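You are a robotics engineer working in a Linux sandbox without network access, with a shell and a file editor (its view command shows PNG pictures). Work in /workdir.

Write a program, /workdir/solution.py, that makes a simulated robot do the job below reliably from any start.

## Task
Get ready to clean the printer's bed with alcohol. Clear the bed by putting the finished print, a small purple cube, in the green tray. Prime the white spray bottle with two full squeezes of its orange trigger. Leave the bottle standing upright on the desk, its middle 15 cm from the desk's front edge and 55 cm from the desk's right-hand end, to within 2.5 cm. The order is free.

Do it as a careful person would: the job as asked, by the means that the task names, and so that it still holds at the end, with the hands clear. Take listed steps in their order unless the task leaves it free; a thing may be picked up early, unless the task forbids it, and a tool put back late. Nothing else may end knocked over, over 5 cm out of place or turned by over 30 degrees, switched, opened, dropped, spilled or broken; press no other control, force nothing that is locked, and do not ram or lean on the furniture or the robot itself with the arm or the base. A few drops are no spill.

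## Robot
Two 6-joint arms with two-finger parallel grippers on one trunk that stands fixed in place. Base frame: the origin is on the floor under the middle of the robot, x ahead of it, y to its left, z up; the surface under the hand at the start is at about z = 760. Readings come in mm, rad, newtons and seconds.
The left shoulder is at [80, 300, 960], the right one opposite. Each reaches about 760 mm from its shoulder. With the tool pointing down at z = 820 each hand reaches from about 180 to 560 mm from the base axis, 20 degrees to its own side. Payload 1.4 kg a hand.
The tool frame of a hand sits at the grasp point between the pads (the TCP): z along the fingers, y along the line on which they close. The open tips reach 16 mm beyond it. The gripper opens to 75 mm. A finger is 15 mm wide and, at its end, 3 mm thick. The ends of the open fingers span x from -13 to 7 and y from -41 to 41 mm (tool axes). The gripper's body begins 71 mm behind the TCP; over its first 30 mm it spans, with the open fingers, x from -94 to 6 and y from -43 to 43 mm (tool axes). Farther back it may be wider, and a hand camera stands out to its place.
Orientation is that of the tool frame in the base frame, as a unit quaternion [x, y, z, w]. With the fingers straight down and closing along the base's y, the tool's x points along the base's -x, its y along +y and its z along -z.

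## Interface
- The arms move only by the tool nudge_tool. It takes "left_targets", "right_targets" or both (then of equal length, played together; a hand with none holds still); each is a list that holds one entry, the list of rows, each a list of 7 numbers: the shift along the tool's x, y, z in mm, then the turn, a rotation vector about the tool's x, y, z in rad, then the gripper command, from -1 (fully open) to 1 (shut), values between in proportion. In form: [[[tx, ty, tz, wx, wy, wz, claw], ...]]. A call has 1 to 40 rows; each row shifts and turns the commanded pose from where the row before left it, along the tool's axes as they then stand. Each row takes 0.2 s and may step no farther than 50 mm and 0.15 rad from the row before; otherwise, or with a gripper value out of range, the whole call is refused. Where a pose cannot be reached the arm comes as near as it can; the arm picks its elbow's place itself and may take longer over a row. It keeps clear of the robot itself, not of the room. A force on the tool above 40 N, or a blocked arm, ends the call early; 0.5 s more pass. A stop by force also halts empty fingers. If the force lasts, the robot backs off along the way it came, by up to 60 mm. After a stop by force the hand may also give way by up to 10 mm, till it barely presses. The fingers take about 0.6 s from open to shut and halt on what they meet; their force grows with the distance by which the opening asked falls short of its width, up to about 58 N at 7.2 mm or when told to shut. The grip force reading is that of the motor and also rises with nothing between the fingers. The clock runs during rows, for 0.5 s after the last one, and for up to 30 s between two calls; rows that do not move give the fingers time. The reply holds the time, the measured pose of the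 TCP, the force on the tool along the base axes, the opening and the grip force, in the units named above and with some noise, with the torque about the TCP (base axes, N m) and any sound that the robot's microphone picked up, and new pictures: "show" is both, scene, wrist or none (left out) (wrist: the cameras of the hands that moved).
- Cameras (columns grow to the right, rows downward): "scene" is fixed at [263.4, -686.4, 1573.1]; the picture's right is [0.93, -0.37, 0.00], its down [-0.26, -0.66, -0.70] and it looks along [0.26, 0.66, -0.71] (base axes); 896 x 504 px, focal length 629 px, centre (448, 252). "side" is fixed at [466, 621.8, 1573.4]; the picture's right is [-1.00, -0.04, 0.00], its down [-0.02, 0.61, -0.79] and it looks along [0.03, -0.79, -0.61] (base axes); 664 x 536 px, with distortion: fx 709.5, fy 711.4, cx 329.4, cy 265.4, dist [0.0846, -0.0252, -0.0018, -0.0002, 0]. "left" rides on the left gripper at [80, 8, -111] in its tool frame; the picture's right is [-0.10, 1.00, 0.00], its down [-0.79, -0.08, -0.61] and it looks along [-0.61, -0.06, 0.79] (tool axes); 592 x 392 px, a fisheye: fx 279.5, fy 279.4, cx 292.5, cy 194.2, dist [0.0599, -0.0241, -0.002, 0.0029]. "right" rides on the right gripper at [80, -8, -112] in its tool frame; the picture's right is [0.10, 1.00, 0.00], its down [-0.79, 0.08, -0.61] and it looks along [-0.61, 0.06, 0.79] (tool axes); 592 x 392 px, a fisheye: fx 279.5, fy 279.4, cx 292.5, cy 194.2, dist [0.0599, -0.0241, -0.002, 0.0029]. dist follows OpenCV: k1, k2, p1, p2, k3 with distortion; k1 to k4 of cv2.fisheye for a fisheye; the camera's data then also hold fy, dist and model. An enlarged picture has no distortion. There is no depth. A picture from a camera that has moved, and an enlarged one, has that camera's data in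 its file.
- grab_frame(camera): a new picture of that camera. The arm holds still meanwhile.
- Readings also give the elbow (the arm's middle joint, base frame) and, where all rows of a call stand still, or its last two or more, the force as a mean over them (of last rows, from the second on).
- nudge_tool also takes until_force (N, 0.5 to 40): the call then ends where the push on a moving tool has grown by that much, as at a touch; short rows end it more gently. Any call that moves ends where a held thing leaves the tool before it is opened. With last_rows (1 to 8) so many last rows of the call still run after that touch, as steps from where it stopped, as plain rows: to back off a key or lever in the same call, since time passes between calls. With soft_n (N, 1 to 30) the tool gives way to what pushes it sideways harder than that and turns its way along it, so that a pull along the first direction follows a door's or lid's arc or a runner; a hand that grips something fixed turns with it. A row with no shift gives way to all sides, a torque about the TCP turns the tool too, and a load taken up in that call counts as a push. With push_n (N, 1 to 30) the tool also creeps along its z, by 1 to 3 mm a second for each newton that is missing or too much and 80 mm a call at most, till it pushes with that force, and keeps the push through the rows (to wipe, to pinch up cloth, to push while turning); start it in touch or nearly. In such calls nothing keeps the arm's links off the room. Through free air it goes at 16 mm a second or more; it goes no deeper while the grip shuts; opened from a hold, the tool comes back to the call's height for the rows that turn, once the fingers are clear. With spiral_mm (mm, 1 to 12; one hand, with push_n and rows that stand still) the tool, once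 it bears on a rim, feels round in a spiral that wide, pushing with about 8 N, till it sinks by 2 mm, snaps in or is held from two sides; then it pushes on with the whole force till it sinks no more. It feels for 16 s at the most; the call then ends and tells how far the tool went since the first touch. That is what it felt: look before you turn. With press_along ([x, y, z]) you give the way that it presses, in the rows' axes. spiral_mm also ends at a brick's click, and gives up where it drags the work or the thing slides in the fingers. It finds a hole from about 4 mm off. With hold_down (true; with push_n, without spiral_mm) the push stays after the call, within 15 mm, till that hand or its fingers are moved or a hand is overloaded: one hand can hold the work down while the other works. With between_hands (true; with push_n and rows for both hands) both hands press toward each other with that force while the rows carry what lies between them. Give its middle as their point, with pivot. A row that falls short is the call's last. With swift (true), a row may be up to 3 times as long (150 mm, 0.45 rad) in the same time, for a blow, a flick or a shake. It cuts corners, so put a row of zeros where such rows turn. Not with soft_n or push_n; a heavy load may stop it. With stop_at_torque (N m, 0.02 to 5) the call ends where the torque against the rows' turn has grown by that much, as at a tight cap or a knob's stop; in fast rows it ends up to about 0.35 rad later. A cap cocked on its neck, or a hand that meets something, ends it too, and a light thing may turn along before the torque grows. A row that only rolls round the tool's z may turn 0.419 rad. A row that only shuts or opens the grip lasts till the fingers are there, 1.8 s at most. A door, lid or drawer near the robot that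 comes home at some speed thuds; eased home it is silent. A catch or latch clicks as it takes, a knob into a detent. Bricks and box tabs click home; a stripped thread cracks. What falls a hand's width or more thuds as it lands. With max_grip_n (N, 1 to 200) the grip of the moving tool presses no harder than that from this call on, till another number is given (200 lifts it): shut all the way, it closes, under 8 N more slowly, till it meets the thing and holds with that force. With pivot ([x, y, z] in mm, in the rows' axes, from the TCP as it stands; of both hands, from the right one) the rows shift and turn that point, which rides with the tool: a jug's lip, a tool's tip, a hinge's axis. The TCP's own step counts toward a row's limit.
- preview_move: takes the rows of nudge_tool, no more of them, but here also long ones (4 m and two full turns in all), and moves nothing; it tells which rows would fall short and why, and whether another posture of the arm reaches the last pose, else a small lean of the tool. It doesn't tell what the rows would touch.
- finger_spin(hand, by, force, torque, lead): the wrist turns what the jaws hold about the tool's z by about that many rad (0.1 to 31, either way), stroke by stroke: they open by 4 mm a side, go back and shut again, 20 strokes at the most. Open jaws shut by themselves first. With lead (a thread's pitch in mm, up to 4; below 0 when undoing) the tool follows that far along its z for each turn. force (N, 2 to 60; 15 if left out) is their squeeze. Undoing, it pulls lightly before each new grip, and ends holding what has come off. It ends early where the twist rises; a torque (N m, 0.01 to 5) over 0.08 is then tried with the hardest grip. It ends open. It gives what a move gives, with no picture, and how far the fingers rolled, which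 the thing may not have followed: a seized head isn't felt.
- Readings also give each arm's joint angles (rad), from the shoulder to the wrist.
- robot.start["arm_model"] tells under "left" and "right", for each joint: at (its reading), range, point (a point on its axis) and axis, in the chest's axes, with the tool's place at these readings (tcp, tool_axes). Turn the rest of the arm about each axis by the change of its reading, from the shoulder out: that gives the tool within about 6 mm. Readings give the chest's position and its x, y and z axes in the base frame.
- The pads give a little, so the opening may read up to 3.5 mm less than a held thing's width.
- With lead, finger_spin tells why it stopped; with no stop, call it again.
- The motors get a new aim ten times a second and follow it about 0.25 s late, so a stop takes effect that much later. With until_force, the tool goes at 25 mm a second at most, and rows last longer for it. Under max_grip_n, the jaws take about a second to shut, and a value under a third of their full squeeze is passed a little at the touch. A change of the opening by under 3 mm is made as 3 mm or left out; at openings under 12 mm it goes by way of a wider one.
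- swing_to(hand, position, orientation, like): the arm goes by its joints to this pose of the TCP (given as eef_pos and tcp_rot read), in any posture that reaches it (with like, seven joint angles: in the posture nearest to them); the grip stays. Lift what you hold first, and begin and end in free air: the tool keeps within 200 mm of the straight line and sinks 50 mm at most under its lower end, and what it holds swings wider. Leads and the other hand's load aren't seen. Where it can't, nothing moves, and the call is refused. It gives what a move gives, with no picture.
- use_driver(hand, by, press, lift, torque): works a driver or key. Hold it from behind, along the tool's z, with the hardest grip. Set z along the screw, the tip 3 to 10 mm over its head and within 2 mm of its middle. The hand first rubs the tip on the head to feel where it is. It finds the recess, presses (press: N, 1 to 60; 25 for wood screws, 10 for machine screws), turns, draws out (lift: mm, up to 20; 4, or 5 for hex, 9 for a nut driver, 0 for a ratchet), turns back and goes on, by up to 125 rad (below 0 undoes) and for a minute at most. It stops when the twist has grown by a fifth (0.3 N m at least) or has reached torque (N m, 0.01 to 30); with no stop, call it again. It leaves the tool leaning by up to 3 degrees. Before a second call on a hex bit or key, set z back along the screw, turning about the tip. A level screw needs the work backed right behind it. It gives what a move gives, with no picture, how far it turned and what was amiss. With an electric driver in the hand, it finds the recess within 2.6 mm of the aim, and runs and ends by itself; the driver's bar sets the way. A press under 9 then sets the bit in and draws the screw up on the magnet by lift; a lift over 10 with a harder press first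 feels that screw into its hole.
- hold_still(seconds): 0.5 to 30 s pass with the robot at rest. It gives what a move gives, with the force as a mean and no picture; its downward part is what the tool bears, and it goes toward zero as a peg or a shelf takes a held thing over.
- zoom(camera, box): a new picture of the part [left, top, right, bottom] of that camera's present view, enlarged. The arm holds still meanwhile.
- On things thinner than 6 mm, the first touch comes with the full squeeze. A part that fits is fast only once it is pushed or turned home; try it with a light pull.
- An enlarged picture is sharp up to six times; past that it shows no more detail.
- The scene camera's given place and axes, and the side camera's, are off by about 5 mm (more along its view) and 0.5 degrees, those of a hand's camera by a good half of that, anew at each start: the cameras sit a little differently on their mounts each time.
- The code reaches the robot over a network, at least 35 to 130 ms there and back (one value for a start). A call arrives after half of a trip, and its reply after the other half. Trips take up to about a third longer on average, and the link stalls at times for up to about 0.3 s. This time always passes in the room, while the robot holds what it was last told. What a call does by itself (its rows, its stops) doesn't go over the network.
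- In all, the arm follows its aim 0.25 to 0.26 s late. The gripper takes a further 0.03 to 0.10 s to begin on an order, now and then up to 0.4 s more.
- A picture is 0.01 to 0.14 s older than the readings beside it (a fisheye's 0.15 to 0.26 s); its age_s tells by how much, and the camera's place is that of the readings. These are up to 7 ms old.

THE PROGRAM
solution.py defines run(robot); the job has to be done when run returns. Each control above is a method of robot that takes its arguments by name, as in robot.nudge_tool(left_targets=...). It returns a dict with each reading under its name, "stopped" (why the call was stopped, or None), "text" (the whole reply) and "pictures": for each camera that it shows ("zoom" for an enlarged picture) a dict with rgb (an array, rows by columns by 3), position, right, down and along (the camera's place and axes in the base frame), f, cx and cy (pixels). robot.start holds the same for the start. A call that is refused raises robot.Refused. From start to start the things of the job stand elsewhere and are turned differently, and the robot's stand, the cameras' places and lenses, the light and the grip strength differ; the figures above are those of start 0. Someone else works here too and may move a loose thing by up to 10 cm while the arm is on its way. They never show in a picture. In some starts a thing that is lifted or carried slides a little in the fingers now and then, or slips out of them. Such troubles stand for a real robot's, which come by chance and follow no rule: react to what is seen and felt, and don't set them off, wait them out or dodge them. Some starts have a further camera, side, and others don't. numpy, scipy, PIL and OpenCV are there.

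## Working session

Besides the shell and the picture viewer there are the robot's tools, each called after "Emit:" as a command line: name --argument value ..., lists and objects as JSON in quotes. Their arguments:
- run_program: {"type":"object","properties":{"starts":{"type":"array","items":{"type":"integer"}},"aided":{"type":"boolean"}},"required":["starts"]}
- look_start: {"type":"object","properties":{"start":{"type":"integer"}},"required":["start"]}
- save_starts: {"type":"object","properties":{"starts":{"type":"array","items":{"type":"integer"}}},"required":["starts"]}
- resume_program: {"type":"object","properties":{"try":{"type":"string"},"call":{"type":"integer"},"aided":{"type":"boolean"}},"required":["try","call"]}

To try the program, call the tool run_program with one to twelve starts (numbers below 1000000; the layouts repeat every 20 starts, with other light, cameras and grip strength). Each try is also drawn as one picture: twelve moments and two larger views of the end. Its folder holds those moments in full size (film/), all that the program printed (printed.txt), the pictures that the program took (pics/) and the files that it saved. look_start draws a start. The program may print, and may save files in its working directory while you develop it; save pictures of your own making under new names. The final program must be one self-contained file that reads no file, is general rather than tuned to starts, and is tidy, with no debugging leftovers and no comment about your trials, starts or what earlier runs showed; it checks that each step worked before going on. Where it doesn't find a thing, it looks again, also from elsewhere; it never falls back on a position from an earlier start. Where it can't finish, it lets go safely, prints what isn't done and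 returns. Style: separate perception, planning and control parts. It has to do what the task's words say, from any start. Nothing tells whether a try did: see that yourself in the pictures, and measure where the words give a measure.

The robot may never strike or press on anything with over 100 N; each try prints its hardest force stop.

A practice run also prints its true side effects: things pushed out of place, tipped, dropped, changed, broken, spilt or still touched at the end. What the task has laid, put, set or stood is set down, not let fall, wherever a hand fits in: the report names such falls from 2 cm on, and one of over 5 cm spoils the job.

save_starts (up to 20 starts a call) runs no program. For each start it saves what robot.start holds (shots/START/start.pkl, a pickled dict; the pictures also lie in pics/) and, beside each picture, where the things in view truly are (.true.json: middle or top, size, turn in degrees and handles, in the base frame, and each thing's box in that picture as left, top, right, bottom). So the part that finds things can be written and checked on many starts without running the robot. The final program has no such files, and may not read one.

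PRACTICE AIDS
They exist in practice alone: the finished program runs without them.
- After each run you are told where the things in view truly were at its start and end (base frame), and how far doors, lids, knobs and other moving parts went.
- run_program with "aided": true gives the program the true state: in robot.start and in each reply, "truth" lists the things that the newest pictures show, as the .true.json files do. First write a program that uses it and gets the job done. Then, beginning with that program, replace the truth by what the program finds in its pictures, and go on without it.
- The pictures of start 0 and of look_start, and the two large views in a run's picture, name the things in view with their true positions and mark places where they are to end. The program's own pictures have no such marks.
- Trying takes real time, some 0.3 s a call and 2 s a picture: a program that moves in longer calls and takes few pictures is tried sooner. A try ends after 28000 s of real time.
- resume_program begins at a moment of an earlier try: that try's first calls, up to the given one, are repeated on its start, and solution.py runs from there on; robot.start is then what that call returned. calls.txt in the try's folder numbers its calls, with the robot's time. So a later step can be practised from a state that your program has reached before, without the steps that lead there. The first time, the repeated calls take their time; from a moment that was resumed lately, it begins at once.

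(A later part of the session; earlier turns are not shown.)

```bash
cd /workdir && cat src/b_percep.py
```

```text
# =============================================================================
# Perception: find the things in pictures by fitting their outlines
# =============================================================================

@dataclass(frozen=True)
class PoseError:
    """How a camera or hand truly lies against its reading: a turn about its pivot and a shift."""
    twist: np.ndarray = field(default_factory=lambda: np.zeros(3))
    shift: np.ndarray = field(default_factory=lambda: np.zeros(3))

    def true(self, pose):
        return Pose(pose.place + self.shift, turn(self.twist) @ pose.axes)

    def as_read(self, pose):
        return Pose(pose.place - self.shift, turn(-self.twist) @ pose.axes)


class View:
    """A picture with its camera model. A hand's camera also gives the tool's pose and opening."""

    def __init__(self, picture, tool=None, opening=None, error=None, mount=(0, 0, 0)):
        self.rgb = picture["rgb"].astype(np.float32)
        self.size = np.array(self.rgb.shape[1::-1])
        self.origin = np.array(picture["position"], float)
        self.axes = Rotation.from_matrix(np.c_[picture["right"], picture["down"], picture["along"]]).as_matrix()
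        self.focal = np.array([picture["f"], picture.get("fy", picture["f"])], float)
        self.centre = np.array([picture["cx"], picture["cy"]], float) - 0.5
        self.fisheye = picture.get("model") == "fisheye"
        self.dist = np.array(picture.get("dist", np.zeros(5)), float)
        self.tool, self.opening, self.error = tool, opening, error or PoseError()
        self.pivot, self.doubt, self.most_twist = self.origin, 0.5 * DEG, 2.5 * DEG
        if tool is not None:
            self.origin = self.origin + tool.axes @ mount
            self.pivot, self.doubt, self.most_twist = tool.place, 3.5 * DEG, 11.5 * DEG
        self.maps = colour_maps(self.rgb)

    @property
    def eye(self):
        return self.pivot + self.error.shift + turn(self.error.twist) @ (self.origin - self.pivot)

    def project(self, points, error=None):
        error = error or self.error
        seen = ((points - self.pivot - error.shift) @ turn(error.twist) + self.pivot - self.origin) @ self.axes
        if self.fisheye:
            across = np.hypot(seen[..., :1], seen[..., 1:2]) + 1e-9
            angle = np.minimum(np.arctan2(across, seen[..., 2:]), 1.6)
            flat = seen[..., :2] / across * angle * self._stretch(angle ** 2)
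        else:
            flat = np.clip(seen[..., :2] / np.maximum(seen[..., 2:], 1e-3), -9, 9)
            flat = flat * self._stretch(np.minimum((flat ** 2).sum(-1, keepdims=True), 1.5))
        return flat * self.focal + self.centre

    def _stretch(self, square):
        terms = self.dist if self.fisheye else self.dist[[0, 1, 4]]
        return np.polyval(np.r_[terms[::-1], 1], square)

    def rays(self, pixels):
        flat = (np.asarray(pixels, float) - self.centre) / self.focal
        bent = np.linalg.norm(flat, axis=-1, keepdims=True) + 1e-9
        straight = bent
        for _ in range(10):
            straight = bent / self._stretch(straight ** 2)
        angle = straight if self.fisheye else np.arctan(straight)
        seen = np.concatenate([flat / bent * np.sin(angle), np.cos(angle)], -1)
        return seen @ (turn(self.error.twist) @ self.axes).T

    def on_level(self, pixels, height):
        """Where the pixels' rays meet a level plane."""
        rays = self.rays(pixels)
        return self.eye + rays * (height - self.eye[2]) / np.minimum(rays[..., 2:], -1e-3)

    def in_frame(self, pixels, border=2):
        inside = ((pixels >= border) & (pixels < self.size - 1 - border)).all(-1)
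        if self.fisheye:
            inside &= np.linalg.norm((pixels - self.centre) / self.focal, axis=-1) < 1.08
        return inside

    def shows(self, points):
        """Whether the points lie in the picture and not behind the camera's own hand."""
        shown = self.in_frame(self.project(points))
        if self.tool is not None:
            place, axes = self.tool
            rays = unit(points - self.eye) @ turn(self.error.twist) @ axes
            for part in hand_parts(self.opening):
                shown &= np.isinf(part.entry((self.origin - place) @ axes, rays, pad=2.5))
        return shown

    def scale(self, point):
        """Pixels per mm at that point."""
        ray = unit(point - self.eye)
        first = unit(np.cross(ray, [0.36, 0.48, 0.8]))
        steps = self.project(point + np.array([first, np.cross(ray, first)])) - self.project(point)
        return float(np.linalg.norm(steps, axis=1).mean())

    def colour_at(self, pixels, colours):
        cols, rows = np.moveaxis(np.clip(np.rint(pixels), 0, self.size - 1).astype(int), -1, 0)
        return self.maps[colours, rows, cols]

    def rgb_at(self, pixels):
        spots = pixels.reshape(len(pixels), -1, 2).astype(np.float32)
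        values = cv2.remap(self.rgb, spots, None, cv2.INTER_LINEAR, borderMode=cv2.BORDER_REPLICATE)
        return values.reshape(*pixels.shape[:-1], 3)


def likeness(rgb):
    """How much each colour shows, from log ratios so that the light's strength drops out.

    A step of about one is a plain edge of that colour.
    """
    r, g, b = np.moveaxis(np.log(rgb + 10), -1, 0)
    return np.stack([
        np.clip(np.minimum(r - g, 0.6 * (b - g)), 0.02, 0.3) / 0.2,
        np.clip(g - np.maximum(r, b), -0.05, 0.3) / 0.25,
        np.clip(np.minimum(r - b, 4 * (r - g) + 0.2), 0.2, 1.8) / 0.5,
        np.minimum(np.minimum(r, g), b) / 0.4,
        (r + g) / 0.4,
        -np.maximum(r, g) / 0.5,
    ])


def colour_maps(rgb):
    return likeness(cv2.GaussianBlur(rgb, (0, 0), 0.8))


def visible_outline(view, thing):
    points, normals, colours, weights = thing.shape.outline(thing.to_own(view.eye))
    shown = view.shows(thing.to_world(points))
    return points[shown], normals[shown], colours[shown], weights[shown], weights.sum()


def contrast(view, thing, places, gap):
    """For each place, how well the thing's outline there parts its colours from the surround."""
    points, normals, colours, weights = thing.shape.outline(thing.to_own(view.eye))
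    sides = np.stack([points - gap * normals, points + gap * normals]) @ thing.axes.T
    pixels = view.project(np.asarray(places)[:, None, None] + sides)
    values = view.colour_at(pixels, colours)
    steps = np.clip(values[:, 0] - values[:, 1], -0.5, 1) * view.in_frame(pixels).all(1)
    return steps @ weights / weights.sum()


def trace_edges(view, points, normals, colours, reach):
    """Search across the outline for its edge. Gives pixels, pixel normals and edge strengths."""
    pixels = view.project(points)
    along = unit(view.project(points + 0.3 * unit(np.cross(normals, points - view.eye))) - pixels)
    across = along[:, ::-1] * [1, -1]
    across *= np.sign(((view.project(points + 0.3 * normals) - pixels) * across).sum(1))[:, None]
    step = max(0.5, reach / 24)
    offsets = step * np.arange(-np.ceil(reach / step) - 6, np.ceil(reach / step) + 7)
    lanes = pixels[:, None, None] + offsets[:, None, None] * across[:, None, None]
    lanes = lanes + np.array([-1.2, 0, 1.2])[:, None] * along[:, None, None]
    rgb = view.rgb_at(lanes).mean(2)
    rows = np.arange(len(points))
    fall = -ndimage.gaussian_filter1d(likeness(rgb)[colours, rows], 2.2, axis=1, order=1, mode="nearest") * 5.5
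    fall *= view.in_frame(lanes[:, :, 1], 1)
    best = 6 + np.argmax((fall * (1 - 0.5 * (offsets / reach) ** 2))[:, 6:-6], axis=1)
    near = best[:, None] + np.arange(-4, 5)
    change = np.gradient(rgb, axis=1)[rows[:, None], near]
    pull = np.maximum((change * change.sum(1, keepdims=True)).sum(-1), 0) ** 2 + 1e-9
    found = (offsets[near] * pull).sum(1) / pull.sum(1)
    return pixels + found[:, None] * across, across, fall[rows, best]


def edge_weights(strength):
    return np.clip(strength / 0.3 - 0.3, 0, 1)


def solve_robustly(residuals, start, prior, doubt, weights, width):
    """Gauss-Newton with Cauchy weights on the residuals and a Gaussian prior on the values."""
    values = start.copy()
    for _ in range(6):
        now = residuals(values)
        slopes = np.array([(residuals(values + 1e-3 * d * e) - now) / 1e-3
                           for d, e in zip(doubt, np.eye(len(values)))]).T
        trust = weights / (1 + (now / width) ** 2) / (2 * width) ** 2
        normal = slopes.T @ (trust[:, None] * slopes) + np.eye(len(values))
        values -= doubt * np.linalg.solve(normal, slopes.T @ (trust * now) + (values - prior) / doubt)
    return values


def fit(view, things, reach):
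    """Fit the things, and the view's pose error, to the edges within reach (mm) of their outlines."""
    camera = np.r_[view.error.twist, view.error.shift[2]]
    values = np.concatenate([camera] + [[*t.place, t.yaw] for t in things])
    prior = np.concatenate([camera] + [[*t.place[:2], t.level, 0 if t.shape.square else t.yaw] for t in things])
    doubt = np.concatenate([[view.doubt] * 3, [8]] + [[30, 30, 0.3, (0.7 if t.shape.square else 15) * DEG] for t in things])

    def error_of(trial):
        return PoseError(trial[:3], trial[3] * UP)

    def posed(trial):
        return [replace(t, place=v[:3], yaw=v[3]) for t, v in zip(things, trial[4:].reshape(-1, 4))]

    def residuals(trial):
        world = np.vstack([t.to_world(own) for t, own in zip(posed(trial), samples)])
        return ((view.project(world, error_of(trial)) - targets) * across).sum(1)

    for share in (1, 0.7, 0.45, 0.25, 0.12, 0.06):
        samples, traced, totals = [], [], []
        for thing in posed(values):
            points, normals, colours, weights, total = visible_outline(view, thing)
            if len(points) < 8:
                return [replace(t, match=0.0) for t in things]
            world = thing.to_world(points)
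            scale = view.scale(world.mean(0))
            pixels = max(3.0, reach * share * scale)
            found, normal, strength = trace_edges(view, world, normals @ thing.axes.T, colours, pixels)
            samples.append(points)
            totals.append(max(weights.sum(), 0.4 * total))
            traced.append((found, normal, weights * edge_weights(strength),
                           np.full(len(points), max(0.6, pixels / 5, 0.35 * scale))))
        targets, across, weights, widths = (np.concatenate(column) for column in zip(*traced))
        values = solve_robustly(residuals, values, prior, doubt, weights, widths)
        view.error = error_of(values)
    hits = np.split(weights * (np.abs(residuals(values)) < 2 * widths), np.cumsum([len(s) for s in samples])[:-1])
    return [replace(t, match=float(hit.sum() / total)) for t, hit, total in zip(posed(values), hits, totals)]


def best_guess(view, guesses, gap):
    """Of (thing, places) pairs, the thing at the place where it stands out most, and how much."""
    best = (None, -1.0)
    for thing, places in guesses:
        scores = contrast(view, thing, places, gap)
        if scores.max() > best[1]:
            best = (replace(thing, place=places[scores.argmax()]), float(scores.max()))
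    return best


def best_fit(view, things, reach, least):
    """Fit each guess by itself and keep the best that is good enough, with its pose error."""
    before, best = view.error, (least, None, view.error)
    for thing in things:
        view.error = before
        fitted, = fit(view, [thing], reach)
        if fitted.match > best[0] and np.linalg.norm(view.error.twist) < view.most_twist:
            best = (fitted.match, fitted, view.error)
    view.error = best[2]
    return best[1]


def spots_on_ray(view, pixel, height, ranges):
    """Those spots along a pixel's ray that may lie at that height, within the arms' reach."""
    spots = view.eye + ranges[:, None] * view.rays(pixel)
    near = np.abs(spots[:, 2] - height) < 15 + 0.55 * view.most_twist * ranges
    return spots[near & (spots[:, 0] > 250) & (spots[:, 0] < 850) & (np.abs(spots[:, 1]) < 600)]


def colour_peaks(view, colour, count):
    """Pixels in the middle of patches that stand out in that colour, at any size."""
    peaks, image = [], view.maps[colour]
    for size in 1, 2, 4, 8:
        small = cv2.resize(image, None, fx=1 / size, fy=1 / size, interpolation=cv2.INTER_AREA)
        blobs = cv2.GaussianBlur(small, (0, 0), 2.5) - cv2.GaussianBlur(small, (0, 0), 7)
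        rows, cols = np.nonzero((blobs == ndimage.maximum_filter(blobs, 7)) & (blobs > 0.12))
        peaks += [(blobs[r, c], (np.array([c, r]) + 0.5) * size - 0.5, size) for r, c in zip(rows, cols)]
    return [peak[1:] for peak in sorted(peaks, key=lambda peak: -peak[0])[:count]]


def find_mount(view):
    """How far a hand's camera sits from its given place, in the tool's frame, by its fingers' edges."""
    eye, points, normals = view.tool.to_own(view.eye), [], []
    for side in (-1, 1):
        for outward, edge in zip((-side, side), FINGER_EDGES):
            corners = (np.array(edge) + [0, view.opening / 2, 0]) * [1, side, 1]
            for start, end in zip(corners, corners[1:]):
                normal = unit(np.cross(end - start, start - eye))
                points += list(np.linspace(start, end, 7))
                normals += [view.tool.axes @ normal * np.sign(normal[1]) * outward] * 7

    def residuals(trial):
        return ((view.project(view.tool.to_world(points - trial)) - targets) * across).sum(1)

    mount = np.zeros(3)
    for reach in 16, 10, 5, 3:
        targets, across, strength = trace_edges(view, view.tool.to_world(points - mount), np.array(normals), DARK, reach)
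        weights = edge_weights(strength)
        mount = solve_robustly(residuals, mount, np.zeros(3), np.full(3, 4.0), weights, reach / 5)
    hits = (weights * (np.abs(residuals(mount)) < 1.2)).reshape(4, -1).mean(1)
    return mount if hits.min() > 0.4 else None


def find_bottle(view):
    """The upright bottle, searched from its orange collar."""
    trunk, seeds = Shape(BOTTLE_TRUNK, 5.0), []
    for pixel, size in colour_peaks(view, ORANGE, 80):
        spots = spots_on_ray(view, pixel, DESK_Z + COLLAR_Z, 90 * 1.04 ** np.arange(80))
        spots = np.array([s for s in spots if 4 < 2 * COLLAR_RADIUS * view.scale(s) / size < 24])
        if len(spots):
            feet = (spots[:, None] - grid([0], [0], COLLAR_Z + np.array([-4, 2, 8]))).reshape(-1, 3)
            facing = np.arctan2(*(feet[0] - view.eye)[1::-1])
            guesses = [(Thing(trunk, feet[len(feet) // 2], facing + yaw), feet) for yaw in (0, np.pi / 2)]
            seeds.append(best_guess(view, guesses, 5.0))
    guesses = []
    for seed, _ in sorted(seeds, key=lambda seed: -seed[1])[:3]:
        ray = seed.place + COLLAR_Z * UP - view.eye
        moves = grid((-0.08, -0.04, 0, 0.04, 0.08), (-4, 0, 4), (-4, 0, 4))
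        feet = seed.place + moves @ np.array([ray, unit(np.cross(ray, UP)), UP])
        turned = [(Thing(replace(BOTTLE, spacing=4.0), seed.place, yaw), feet) for yaw in np.arange(0, 360, 20) * DEG]
        guesses.append(replace(best_guess(view, turned, 3.0)[0], shape=BOTTLE))
    return best_fit(view, guesses, 8.0, 0.5)


def find_cube(view):
    """The purple cube, on the bed or down on the desk."""
    _, _, stats, middles = cv2.connectedComponentsWithStats((view.maps[PURPLE] > 0.95).astype(np.uint8))
    guesses = []
    for index in 1 + np.argsort(-stats[1:, cv2.CC_STAT_AREA])[:15]:
        area, (wide, high) = stats[index, cv2.CC_STAT_AREA], stats[index, 2:4]
        if area < 20 or area < 0.25 * wide * high:
            continue
        ray = view.rays(middles[index])
        ranges = 100 * view.scale(view.eye + 100 * ray) * 1.2 * CUBE_SIZE / np.sqrt(area) * 1.05 ** np.arange(-10, 6)
        for level in BED_Z, DESK_Z:
            spots = spots_on_ray(view, middles[index], level + CUBE_SIZE / 2, ranges)
            if len(spots):
                moves = grid((-3, 0, 3), (-3, 0, 3)) @ np.array([unit(np.cross(ray, UP)), UP])
                feet = (spots[:, None] + moves).reshape(-1, 3) - CUBE_SIZE / 2 * UP
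                turned = [(Thing(CUBE, feet[len(feet) // 2], yaw, level), feet) for yaw in np.arange(0, 90, 15) * DEG]
                guesses.append(best_guess(view, turned, 2.5))
    guesses = [thing for thing, score in sorted(guesses, key=lambda guess: -guess[1])[:3] if score > 0.4]
    return best_fit(view, guesses, 4.0, 0.55)


def find_tray(view):
    rows, cols = np.nonzero(view.maps[GREEN, ::3, ::3] > 0.7)
    spots = view.on_level(3.0 * np.c_[cols, rows], DESK_Z + TRAY_RIM / 2)
    spots = spots[(spots[:, 0] > 200) & (spots[:, 0] < 900) & (np.abs(spots[:, 1]) < 700)]
    if len(spots) < 40:
        return None
    middle = np.r_[np.median(spots[:, :2], axis=0), DESK_Z]
    steps = np.arange(-84, 85, 12)
    rough = [(Thing(TRAY, middle, yaw), middle + grid(steps, steps, [0])) for yaw in np.arange(0, 180, 8) * DEG]
    guess, _ = best_guess(view, rough, 9.0)
    return best_fit(view, [guess, replace(guess, yaw=guess.yaw + np.pi / 2)], 22.0, 0.5)


def map_tray(view, tray):
    """Distance to the nearest part in the tray, on a 1 mm grid in the tray's frame."""
    own = grid(*(np.arange(-half, half + 1) for half in TRAY_HALF), [TRAY_FLOOR])
    shape = (2 * TRAY_HALF + 1).astype(int)
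    rgb = view.rgb_at(view.project(tray.to_world(own)).reshape(*shape, 2))
    rgb = cv2.GaussianBlur(rgb, (0, 0), 1.0)
    eye = tray.to_own(view.eye)
    at_rim = own + (eye - own) * (TRAY_RIM - TRAY_FLOOR) / (eye[2] - TRAY_FLOOR)

    def inside(points, margin):
        return (np.abs(points[:, :2]) < TRAY_HALF - margin).all(1).reshape(shape)

    foreign = (likeness(rgb)[GREEN] < 0.5) & inside(own, TRAY_WALL + 2)
    rough = np.hypot(*np.gradient(np.log(rgb[..., 1] + 10))) > 0.06
    rough &= inside(own, TRAY_WALL + 6) & inside(at_rim, TRAY_WALL + 6)
    taken = ndimage.binary_opening(foreign | rough, np.ones((2, 2)))
    taken |= ndimage.binary_fill_holes(ndimage.binary_closing(taken, iterations=4))
    return ndimage.distance_transform_edt(~taken)


def shows_cube_in(view, tray):
    """Whether the tray holds a purple patch of about the size of the cube's top."""
    xs, ys = (np.arange(TRAY_WALL - half, half - TRAY_WALL) for half in TRAY_HALF)
    spots = tray.to_world(grid(xs, ys, [TRAY_FLOOR + CUBE_SIZE]))
    purple = (view.colour_at(view.project(spots), PURPLE) > 0.95) & view.shows(spots)
    return ndimage.binary_opening(purple.reshape(len(xs), len(ys)), np.ones((5, 5))).sum() > 0.3 * CUBE_SIZE ** 2


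def strongest_line(steps, slopes):
    """The line (row at the middle column, slope) along which a map's steps add up most."""
    columns = np.arange(steps.shape[1]) - steps.shape[1] // 2
    rows = np.arange(steps.shape[0])[:, None, None] + np.rint(slopes[:, None] * columns).astype(int)
    sums = steps[np.clip(rows, 0, len(steps) - 1), np.arange(steps.shape[1])].sum(-1)
    row, slope = np.unravel_index(sums.argmax(), sums.shape)
    return row, slopes[slope]


def find_desk(view):
    """The desk's front right corner: its light top ends at its front face, and that above the darker floor."""
    xs, ys = np.arange(180, 800, 2.0), np.arange(-850, 150, 2.0)
    spots, size = grid(xs, ys, [DESK_Z]), (len(xs), len(ys))

    def steps(points, axis):
        rgb, shown = view.rgb_at(view.project(points).reshape(*size, 2)), view.shows(points).reshape(size)
        r, g, b = np.moveaxis(np.log(cv2.GaussianBlur(rgb, (0, 0), 0.7) + 10), -1, 0)
        wood = shown & (r - g > 0.08) & (r - b > 0.25)
        rise = np.roll(r + g, -2, axis) - np.roll(r + g, 2, axis)
        return np.clip(rise, -0.1, 0.3) * np.roll(wood, -2, axis) * np.roll(shown, 3, axis)

    slopes = np.arange(-0.12, 0.121, 0.004)
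    row, slope = strongest_line(steps(spots, 0) + steps(spots - DESK_THICKNESS * UP, 0), slopes)
    front = xs[row] + slope * (ys - ys[len(ys) // 2])
    on_desk = (xs[:, None] > front) & (xs[:, None] < front + 300) & (ys < -200)
    column, lean = strongest_line((steps(spots, 1) * on_desk).T, slopes)
    right = ys[column] + lean * (front[column] - xs[len(xs) // 2])
    return Thing(DESK, np.array([np.interp(right, ys, front), right, DESK_Z]), -slope)


def find_bed(view, cube):
    """The printer's bed, from the foremost strip of its width that has the colour round the cube."""
    steps = np.arange(-240, 241, 2.0)
    square, offsets = (len(steps), len(steps)), grid(steps, steps, [0])
    spots = cube.place * [1, 1, 0] + BED_Z * UP + offsets
    rgb = cv2.GaussianBlur(view.rgb_at(view.project(spots).reshape(*square, 2)), (0, 0), 0.7)
    shade = np.log(rgb + 10).reshape(-1, 3)
    behind_cube = CUBE.parts[0].entry(cube.to_own(view.eye), unit(spots - view.eye) @ cube.axes, pad=4)
    shown = view.shows(spots) & np.isinf(behind_cube)
    usual = np.median(shade[shown & (np.linalg.norm(offsets, axis=1) < 35)], axis=0)
    odd = shown & ((shade - usual).max(1) > 0.45)
    depth = 40
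    seen, amiss = (ndimage.uniform_filter(mask.reshape(square).astype(float), (depth // 2, int(BED_HALF[1]) - 2)).ravel()
                   for mask in (shown, odd))
    possible = (seen > 0.4) & (offsets[:, 0] < depth / 2) & (np.abs(offsets[:, 1]) < BED_HALF[1])
    cost = np.where(possible, amiss / (seen + 1e-9) + 3e-4 * offsets[:, 0], np.inf)
    return Thing(BED, spots[cost.argmin()] + [BED_HALF[0] - depth / 2 - BED_LIP, 0, 0], 0.0, BED_Z)


def track(view, thing, reach, finder):
    """The thing near its last known place; where it fits badly there, the finder may do better."""
    before = view.error
    near = best_fit(view, [thing], reach, 0.5) if thing else None
    if near and near.match > 0.75:
        return near
    fitted, view.error = view.error, before
    anew = finder(view)
    if anew and (not near or anew.match > near.match + 0.03):
        return anew
    view.error = fitted
    return near


def refit(view, thing):
    """The thing close to its last place, seen from a hand that has moved little since."""
    view.doubt = 0.7 * DEG
    return best_fit(view, [thing], 6.0, 0.5)


def survey(view, last_bottle):
    """Those of the tray, the bottle and the desk's corner that show, fitted together, under their names."""
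    tray = find_tray(view)
    if tray:
        view.doubt = 1.5 * DEG
    found = {"tray": tray, "bottle": track(view, last_bottle, 15.0, find_bottle)}
    for reach in 12.0, 4.0:
        found = {name: thing for name, thing in found.items() if thing} | {"desk": find_desk(view)}
        found = dict(zip(found, fit(view, list(found.values()), reach)))
    return {name: thing for name, thing in found.items() if thing.match > 0.6}
```

```bash
cd /workdir && cat src/c_plan.py
```

```text
# =============================================================================
# Planning: reach, clearance, paths, vantage points and grasps
# =============================================================================

def tool_pose(point, at, yaw, pitch):
    """The poses that put a point of the tool at a place, pointing along yaw and dipping by pitch."""
    angles = np.stack(np.broadcast_arrays(yaw, pitch - np.pi / 2), -1)
    axes = Rotation.from_euler("ZY", angles).as_matrix() * [-1, 1, -1]
    return Pose(at - axes @ point, axes)


def between(start, end, shares):
    swing = turn_vector(start.axes.T @ end.axes)
    shares = np.asarray(shares, float)[:, None]
    return Pose(start.place + shares * (end.place - start.place),
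                start.axes @ Rotation.from_rotvec(shares * swing).as_matrix())


def distance(start, end):
    """How far apart two poses are: the shift, or the turn's sweep at the wrist if that is more."""
    return max(np.linalg.norm(end.place - start.place), 200 * np.linalg.norm(turn_vector(start.axes.T @ end.axes)))


def hops(*points):
    """Poses a short step apart along straight lines through these."""
    for start, end in zip(points, points[1:]):
        count = 1 + int(np.linalg.norm(end.place - start.place) / 22)
        yield from map(Pose, *between(start, end, np.arange(1, count + 1) / count))


class Reach:
    """An arm's geometry, from the robot's own model of its joints."""

    def __init__(self, model, chest):
        self.base, shoulder, _, elbow, bend, swivel, roll = np.array(model["point"]) + chest
        tool = Pose(np.array(model["tcp"]) + chest, np.array(model["tool_axes"]).T)
        wrist = roll + tool.axes[:, 2] * ((swivel - roll) @ tool.axes[:, 2])
        self.wrist = tool.to_own(wrist)
        self.shoulder = np.array([np.linalg.norm((shoulder - self.base)[:2]), (shoulder - self.base)[2]])
        self.links = np.linalg.norm(np.diff([shoulder, elbow, bend, wrist], axis=0), axis=1)
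        joints = [0, 1, 3, 4, 5, 6]
        self.limits = np.array(model["range"])[joints] + (self.angles(tool) - np.array(model["at"])[joints])[:, None]

    def _solve(self, pose):
        upper, fore, hand = self.links
        wrist = pose.to_world(self.wrist)[..., 0, :] - self.base
        out = unit(wrist * [1, 1, 0])
        side, along = np.cross(UP, out), pose.axes[..., 2]
        aslant = (along * side).sum(-1)
        pointing = unit(along - aslant[..., None] * side)
        span = wrist - hand * pointing - self.shoulder[0] * out - self.shoulder[1] * UP
        length = np.linalg.norm(span, axis=-1)

        def dip(vector):
            return np.arctan2(-vector[..., 2], (vector * out).sum(-1))

        def corner(a, b, opposite):
            return np.arccos(np.clip((a ** 2 + b ** 2 - opposite ** 2) / (2 * a * b), -1, 1))

        shoulder, elbow = dip(span) - corner(upper, length, fore), np.pi - corner(upper, fore, length)
        hinge = (np.cross(side, pointing)[..., None] * pose.axes).sum(-2)
        angles = [np.arctan2(out[..., 1], out[..., 0]), shoulder, elbow, wrap(dip(pointing) - shoulder - elbow),
                  np.arcsin(aslant), np.arctan2(-hinge[..., 1], hinge[..., 0])]
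        return np.stack(angles, -1), upper + fore - length

    def angles(self, pose):
        """The six joints' angles for these poses, counted from the arm's plane and the level."""
        return self._solve(pose)[0]

    def pose(self, angles):
        heading, dips = turn(angles[0] * UP), np.cumsum(angles[1:4])
        out, height = self.shoulder + [self.links @ np.cos(dips), -self.links @ np.sin(dips)]
        axes = heading @ turn([0, dips[-1] - np.pi / 2, 0]) * [-1, 1, -1] @ turn([-angles[4], 0, 0]) @ turn(angles[5] * UP)
        return Pose(self.base + heading @ [out, 0, height] - axes @ self.wrist, axes)

    def margin(self, pose):
        """How far within reach the poses are, in mm; a joint's room counts by its sweep at the hand."""
        angles, spare = self._solve(pose)
        room = np.minimum(angles - self.limits[:, 0], self.limits[:, 1] - angles).min(-1)
        return np.minimum(spare, 150 * room)

    def levers(self, angles):
        """How fast the TCP rises with each joint, in m per rad."""
        return np.array([self.pose(angles + 1e-3 * step).place[2] for step in np.eye(6)]) - self.pose(angles).place[2]

    def bearing(self, point):
        return float(np.arctan2(*(point - self.base)[1::-1]))


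def box_distance(points, low, high):
    beyond = np.maximum(np.array(low) - points, points - np.array(high))
    return np.linalg.norm(np.maximum(beyond, 0), axis=-1) + np.minimum(beyond.max(-1), 0)


@dataclass
class World:
    """What is known of the workplace so far."""
    desk: Thing | None = None
    bed: Thing | None = None
    tray: Thing | None = None
    tray_room: np.ndarray | None = None
    bottle: Thing | None = None

    def note(self, desk=None, tray=None, bottle=None):
        """Take in new measurements. The tray looks the same turned half round, but its map does not."""
        if tray and self.tray:
            tray = replace(tray, yaw=self.tray.yaw + wrap(tray.yaw - self.tray.yaw, np.pi))
        self.desk, self.tray, self.bottle = desk or self.desk, tray or self.tray, bottle or self.bottle

    @property
    def goal(self):
        return self.desk.to_world([GOAL_FROM_FRONT, GOAL_FROM_RIGHT, 0])

    def way_to_goal(self, bottle):
        return (self.goal - bottle.to_world(BOTTLE_MIDDLE)) * [1, 1, 0]

    def tray_distance(self, points):
        """Distance to the tray's walls and to what lies in it."""
        own = self.tray.to_own(points)
        outside = box_distance(own[..., :2], -TRAY_HALF, TRAY_HALF)
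        walls = np.maximum(np.abs(outside + TRAY_WALL / 2) - TRAY_WALL / 2, own[..., 2] - TRAY_RIM)
        room = np.maximum(outside, 0)
        if self.tray_room is not None:
            cells = np.rint(np.clip(own[..., :2], -TRAY_HALF, TRAY_HALF) + TRAY_HALF).astype(int)
            room = np.hypot(room, self.tray_room[cells[..., 0], cells[..., 1]])
        return np.minimum(walls, np.maximum(room, own[..., 2] - TRAY_PARTS_TOP))

    def distance(self, points):
        """Distance from points to the nearest known obstacle."""
        found = [points[..., 2] - DESK_Z]
        if self.desk:
            found = [box_distance(self.desk.to_own(points), (0, 0, -DESK_Z), (900, 1900, 0))]
        for thing, boxes in (self.bed, PRINTER_BOXES), (self.bottle, BOTTLE_BOXES):
            if thing:
                found += [box_distance(thing.to_own(points), *box) for box in boxes]
        if self.tray:
            found.append(self.tray_distance(points))
        return np.min(found, axis=0)

    def clearance(self, pose, opening, floor=None):
        """The hand's distance from all obstacles at these poses; its fingers may come down to a floor."""
        fingers, rest = hand_spheres(opening)
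        fingers = np.vstack([fingers, [*CUBE_IN_TOOL, 0.7 * CUBE_SIZE]])
        middles = pose.to_world(fingers[:, :3])
        if floor is not None:
            middles[..., 2] = np.maximum(middles[..., 2], floor + fingers[:, 3] + AMPLE_CLEARANCE)
        middles = np.concatenate([middles, pose.to_world(rest[:, :3])], -2)
        return (self.distance(middles) - np.r_[fingers[:, 3], rest[:, 3]]).min(-1)


PRINTER_BOXES = (((-122, -118, -55), (120, 118, 0)), ((-45, -150, -150), (300, 160, -35)), ((60, -260, 0), (300, 220, 500)),
                 ((0, -260, 170), (300, 220, 500)))
BOTTLE_BOXES = (((-45, -27, 0), (39, 27, 110)), ((-40, -17, 0), (59, 17, BOTTLE_HEIGHT)))
AMPLE_CLEARANCE, AMPLE_MARGIN = 18.0, 22.0
CUBE_IN_TOOL, CUBE_HOVER, RELEASE_OPENING = np.array([3.0, 0.0, 9.5]), 50.0, 32.0


def shortfall(values, ample):
    """A cost that is nil for ample values, one at half of that, and steep below."""
    return (2 * np.maximum(ample - values, 0) / ample) ** 3


def plan_path(world, arm, end):
    """Way points from the arm's pose to the end: straight, or by the best single detour."""
    start = arm.pose

    def cost(points):
        total = 0.0
        for a, b in zip([start] + points, points):
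            poses = between(a, b, np.linspace(0, 1, 3 + int(distance(a, b) / 15)))
            risk = shortfall(world.clearance(poses, arm.opening), 35.0) + shortfall(arm.margin(poses), 10.0)
            total += distance(a, b) * (1 + 5 * risk.mean())
        return total

    paths = [[end]]
    if cost([end]) > 1.05 * distance(start, end):
        stops = between(start, end, (0, 0.5, 1))
        paths += [[Pose(place + shift, axes), end] for place in stops.place for axes in stops.axes
                  for shift in grid((0, -70, -140), [0], (-60, 0, 60, 130))]
    return min(paths, key=cost)


def rest_pose(world, arm):
    """High over the desk's front edge, where the right hand sees the corner, the tray and the goal."""
    if arm.side == "left":
        return tool_pose(np.zeros(3), np.array([330.0, 270.0, 1060.0]), 0.0, 50 * DEG)
    camera = world.desk.place + [-150, 320, 340] if world.desk else arm.reach.base + [150, 110, 140]
    return tool_pose(CAMERA_IN_TOOL, camera, 0.0, 72 * DEG)


def search_spots(arm):
    """Places to look at, spread over the arm's side of the desk."""
    spots = np.array([(560, 150), (720, 200), (680, 0), (450, 80), (450, 330), (620, 400)])
    return np.c_[spots * [1, np.sign(arm.reach.base[1])], np.full(len(spots), DESK_Z + 60)]


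def best_view(thing):
    """The point to look at, and the range and slope from which the thing is measured best."""
    if thing.shape is TRAY:
        return thing.place, 400, 65 * DEG
    if thing.shape is CUBE:
        return thing.place, 260, (35 if thing.level == BED_Z else 55) * DEG
    return thing.place + 130 * UP, 330, 25 * DEG


def plan_vantage(world, arm, target, span, slope):
    """A pose whose camera sees the target beside the fingertips, from about that range and slope."""
    ranges, slopes, swerves = grid(span * np.array([0.8, 1, 1.25, 1.6]), np.arange(10, 80, 5) * DEG, (0, -0.3, 0.3)).T
    yaws = arm.reach.bearing(target) + swerves
    rays = np.c_[np.cos(slopes) * np.cos(yaws), np.cos(slopes) * np.sin(yaws), -np.sin(slopes)]
    poses = tool_pose(CAMERA_IN_TOOL, target - ranges[:, None] * rays, yaws, slopes + CAMERA_TILT - 17 * DEG)
    cost = (3 * np.abs(np.log(ranges / span)) + 3 * np.abs(slopes - slope) + 2 * np.abs(swerves)
            + shortfall(arm.margin(poses), AMPLE_MARGIN) + shortfall(world.clearance(poses, arm.opening), 60.0))
    return Pose(poses.place[cost.argmin()], poses.axes[cost.argmin()])


class Grasp(NamedTuple):
    """A point of the tool, the point of a thing that it is to meet, and the tool's yaw and pitch."""
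    in_tool: np.ndarray
    in_thing: np.ndarray
    yaw: float
    pitch: float

    def pose(self, thing):
        return tool_pose(self.in_tool, thing.to_world(self.in_thing), self.yaw, self.pitch)


def descent_cost(world, arm, poses, opening, floor):
    """The cost of coming straight down to these poses from above."""
    stages = [poses.moved(height * UP) for height in np.linspace(0, CUBE_HOVER, 4)]
    clearance = np.min([world.clearance(stage, opening, floor) for stage in stages], axis=0)
    margin = np.minimum(arm.margin(stages[0]), arm.margin(stages[-1]))
    return shortfall(clearance, AMPLE_CLEARANCE) + shortfall(margin, AMPLE_MARGIN)


def plan_cube_grasp(world, arm, cube):
    """A grasp across two faces of the cube, as steep as the reach allows."""
    middle = CUBE_SIZE / 2 * UP
    swerves, pitches = grid(np.arange(-60, 61, 4) * DEG, np.arange(10, 91, 2.5) * DEG).T
    yaws = arm.reach.bearing(cube.place) + swerves
    poses = tool_pose(CUBE_IN_TOOL, cube.to_world(middle), yaws, pitches)
    cost = (descent_cost(world, arm, poses, FULL_OPENING, cube.level) + 1.5 * np.abs(pitches - 75 * DEG)
            + (wrap(yaws - cube.yaw, np.pi / 2) / (25 * DEG)) ** 2 + 0.3 * np.abs(swerves))
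    if cost.min() > 12:
        raise Setback("no grasp reaches the cube")
    return Grasp(CUBE_IN_TOOL, middle, yaws[cost.argmin()], pitches[cost.argmin()])


def plan_cube_drop(world, arm, held):
    """Where and how to set the cube down on the tray's free floor, tilted as little as can be."""
    spots = grid(*(np.arange(22 - half, half - 21, 6) for half in TRAY_HALF), [TRAY_FLOOR + CUBE_SIZE / 2])
    room = world.tray_distance(world.tray.to_world(spots))
    spots, room = spots[room > 0.4 * room.max()], room[room > 0.4 * room.max()]
    best = (np.inf, None)
    for swerve, pitch in grid(np.arange(-45, 46, 15) * DEG, np.arange(40, 91, 7) * DEG):
        yaw = arm.reach.bearing(world.tray.place) + swerve
        poses = tool_pose(CUBE_IN_TOOL, world.tray.to_world(spots), yaw, pitch)
        cost = (descent_cost(world, arm, poses, RELEASE_OPENING, DESK_Z + TRAY_FLOOR) - room / 30
                + ((pitch - held.pitch) / (30 * DEG)) ** 2 + 0.3 * abs(swerve))
        if cost.min() < best[0]:
            best = (cost.min(), Grasp(CUBE_IN_TOOL, spots[cost.argmin()], yaw, pitch))
    return best[1]


# The fingers' slanted edge meets the bottle's axis: under the collar to carry, on it to squeeze.
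NECK_IN_TOOL = np.array([-15.5, 0.0, 3.0])
CARRY_POINT, CARRY_OPENING = np.array([0.0, 0.0, 160.0]), 49.0
SQUEEZE_POINT = np.array([(TRIGGER_FRONT - COLLAR_RADIUS) / 2, 0.0, 168.0])
BOTTLE_STAND_OFFS = (85.0, 48.0, 22.0)


def backed_off(pose, length):
    """The pose drawn back level, against the way that the fingers point."""
    return pose.moved(-length * unit(pose.axes[..., 2] * [1, 1, 0]))


def stand_offs(arm, pose):
    """How far short of the grasp the hand halts to look; the farthest halt only where it can be reached."""
    return BOTTLE_STAND_OFFS[int(arm.margin(backed_off(pose, BOTTLE_STAND_OFFS[0])) < 8):]


def plan_neck_grasp(world, arm, point, places):
    """A grasp from the side, closing along the nozzle, that serves with the bottle at each of these places."""
    sides, swerves, pitches = grid((-90 * DEG, 90 * DEG), np.arange(-12, 13, 4) * DEG, np.arange(0, 31, 2) * DEG).T
    yaws = world.bottle.yaw + sides + swerves
    cost = 2 * np.abs(pitches - 4 * DEG) + 4 * np.abs(swerves)
    for place in places:
        poses = tool_pose(NECK_IN_TOOL, replace(world.bottle, place=place).to_world(point), yaws, pitches)
        for stage in poses, backed_off(poses, BOTTLE_STAND_OFFS[1]):
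            cost += shortfall(arm.margin(stage), 12.0)
            cost += shortfall(replace(world, bottle=None).clearance(stage, FULL_OPENING), AMPLE_CLEARANCE)
    if cost.min() > 20:
        raise Setback("no grasp reaches the bottle")
    return Grasp(NECK_IN_TOOL, point, yaws[cost.argmin()], pitches[cost.argmin()])


def carry_height(world, end):
    """How high to lift the bottle on its way: just off the desk, or over the tray."""
    feet = np.linspace(world.bottle.place, end, 20) + 10 * UP
    over_tray = world.tray and replace(world, tray_room=None).tray_distance(feet).min() < 50
    return 22.0 + (TRAY_PARTS_TOP if over_tray else 0.0)
```

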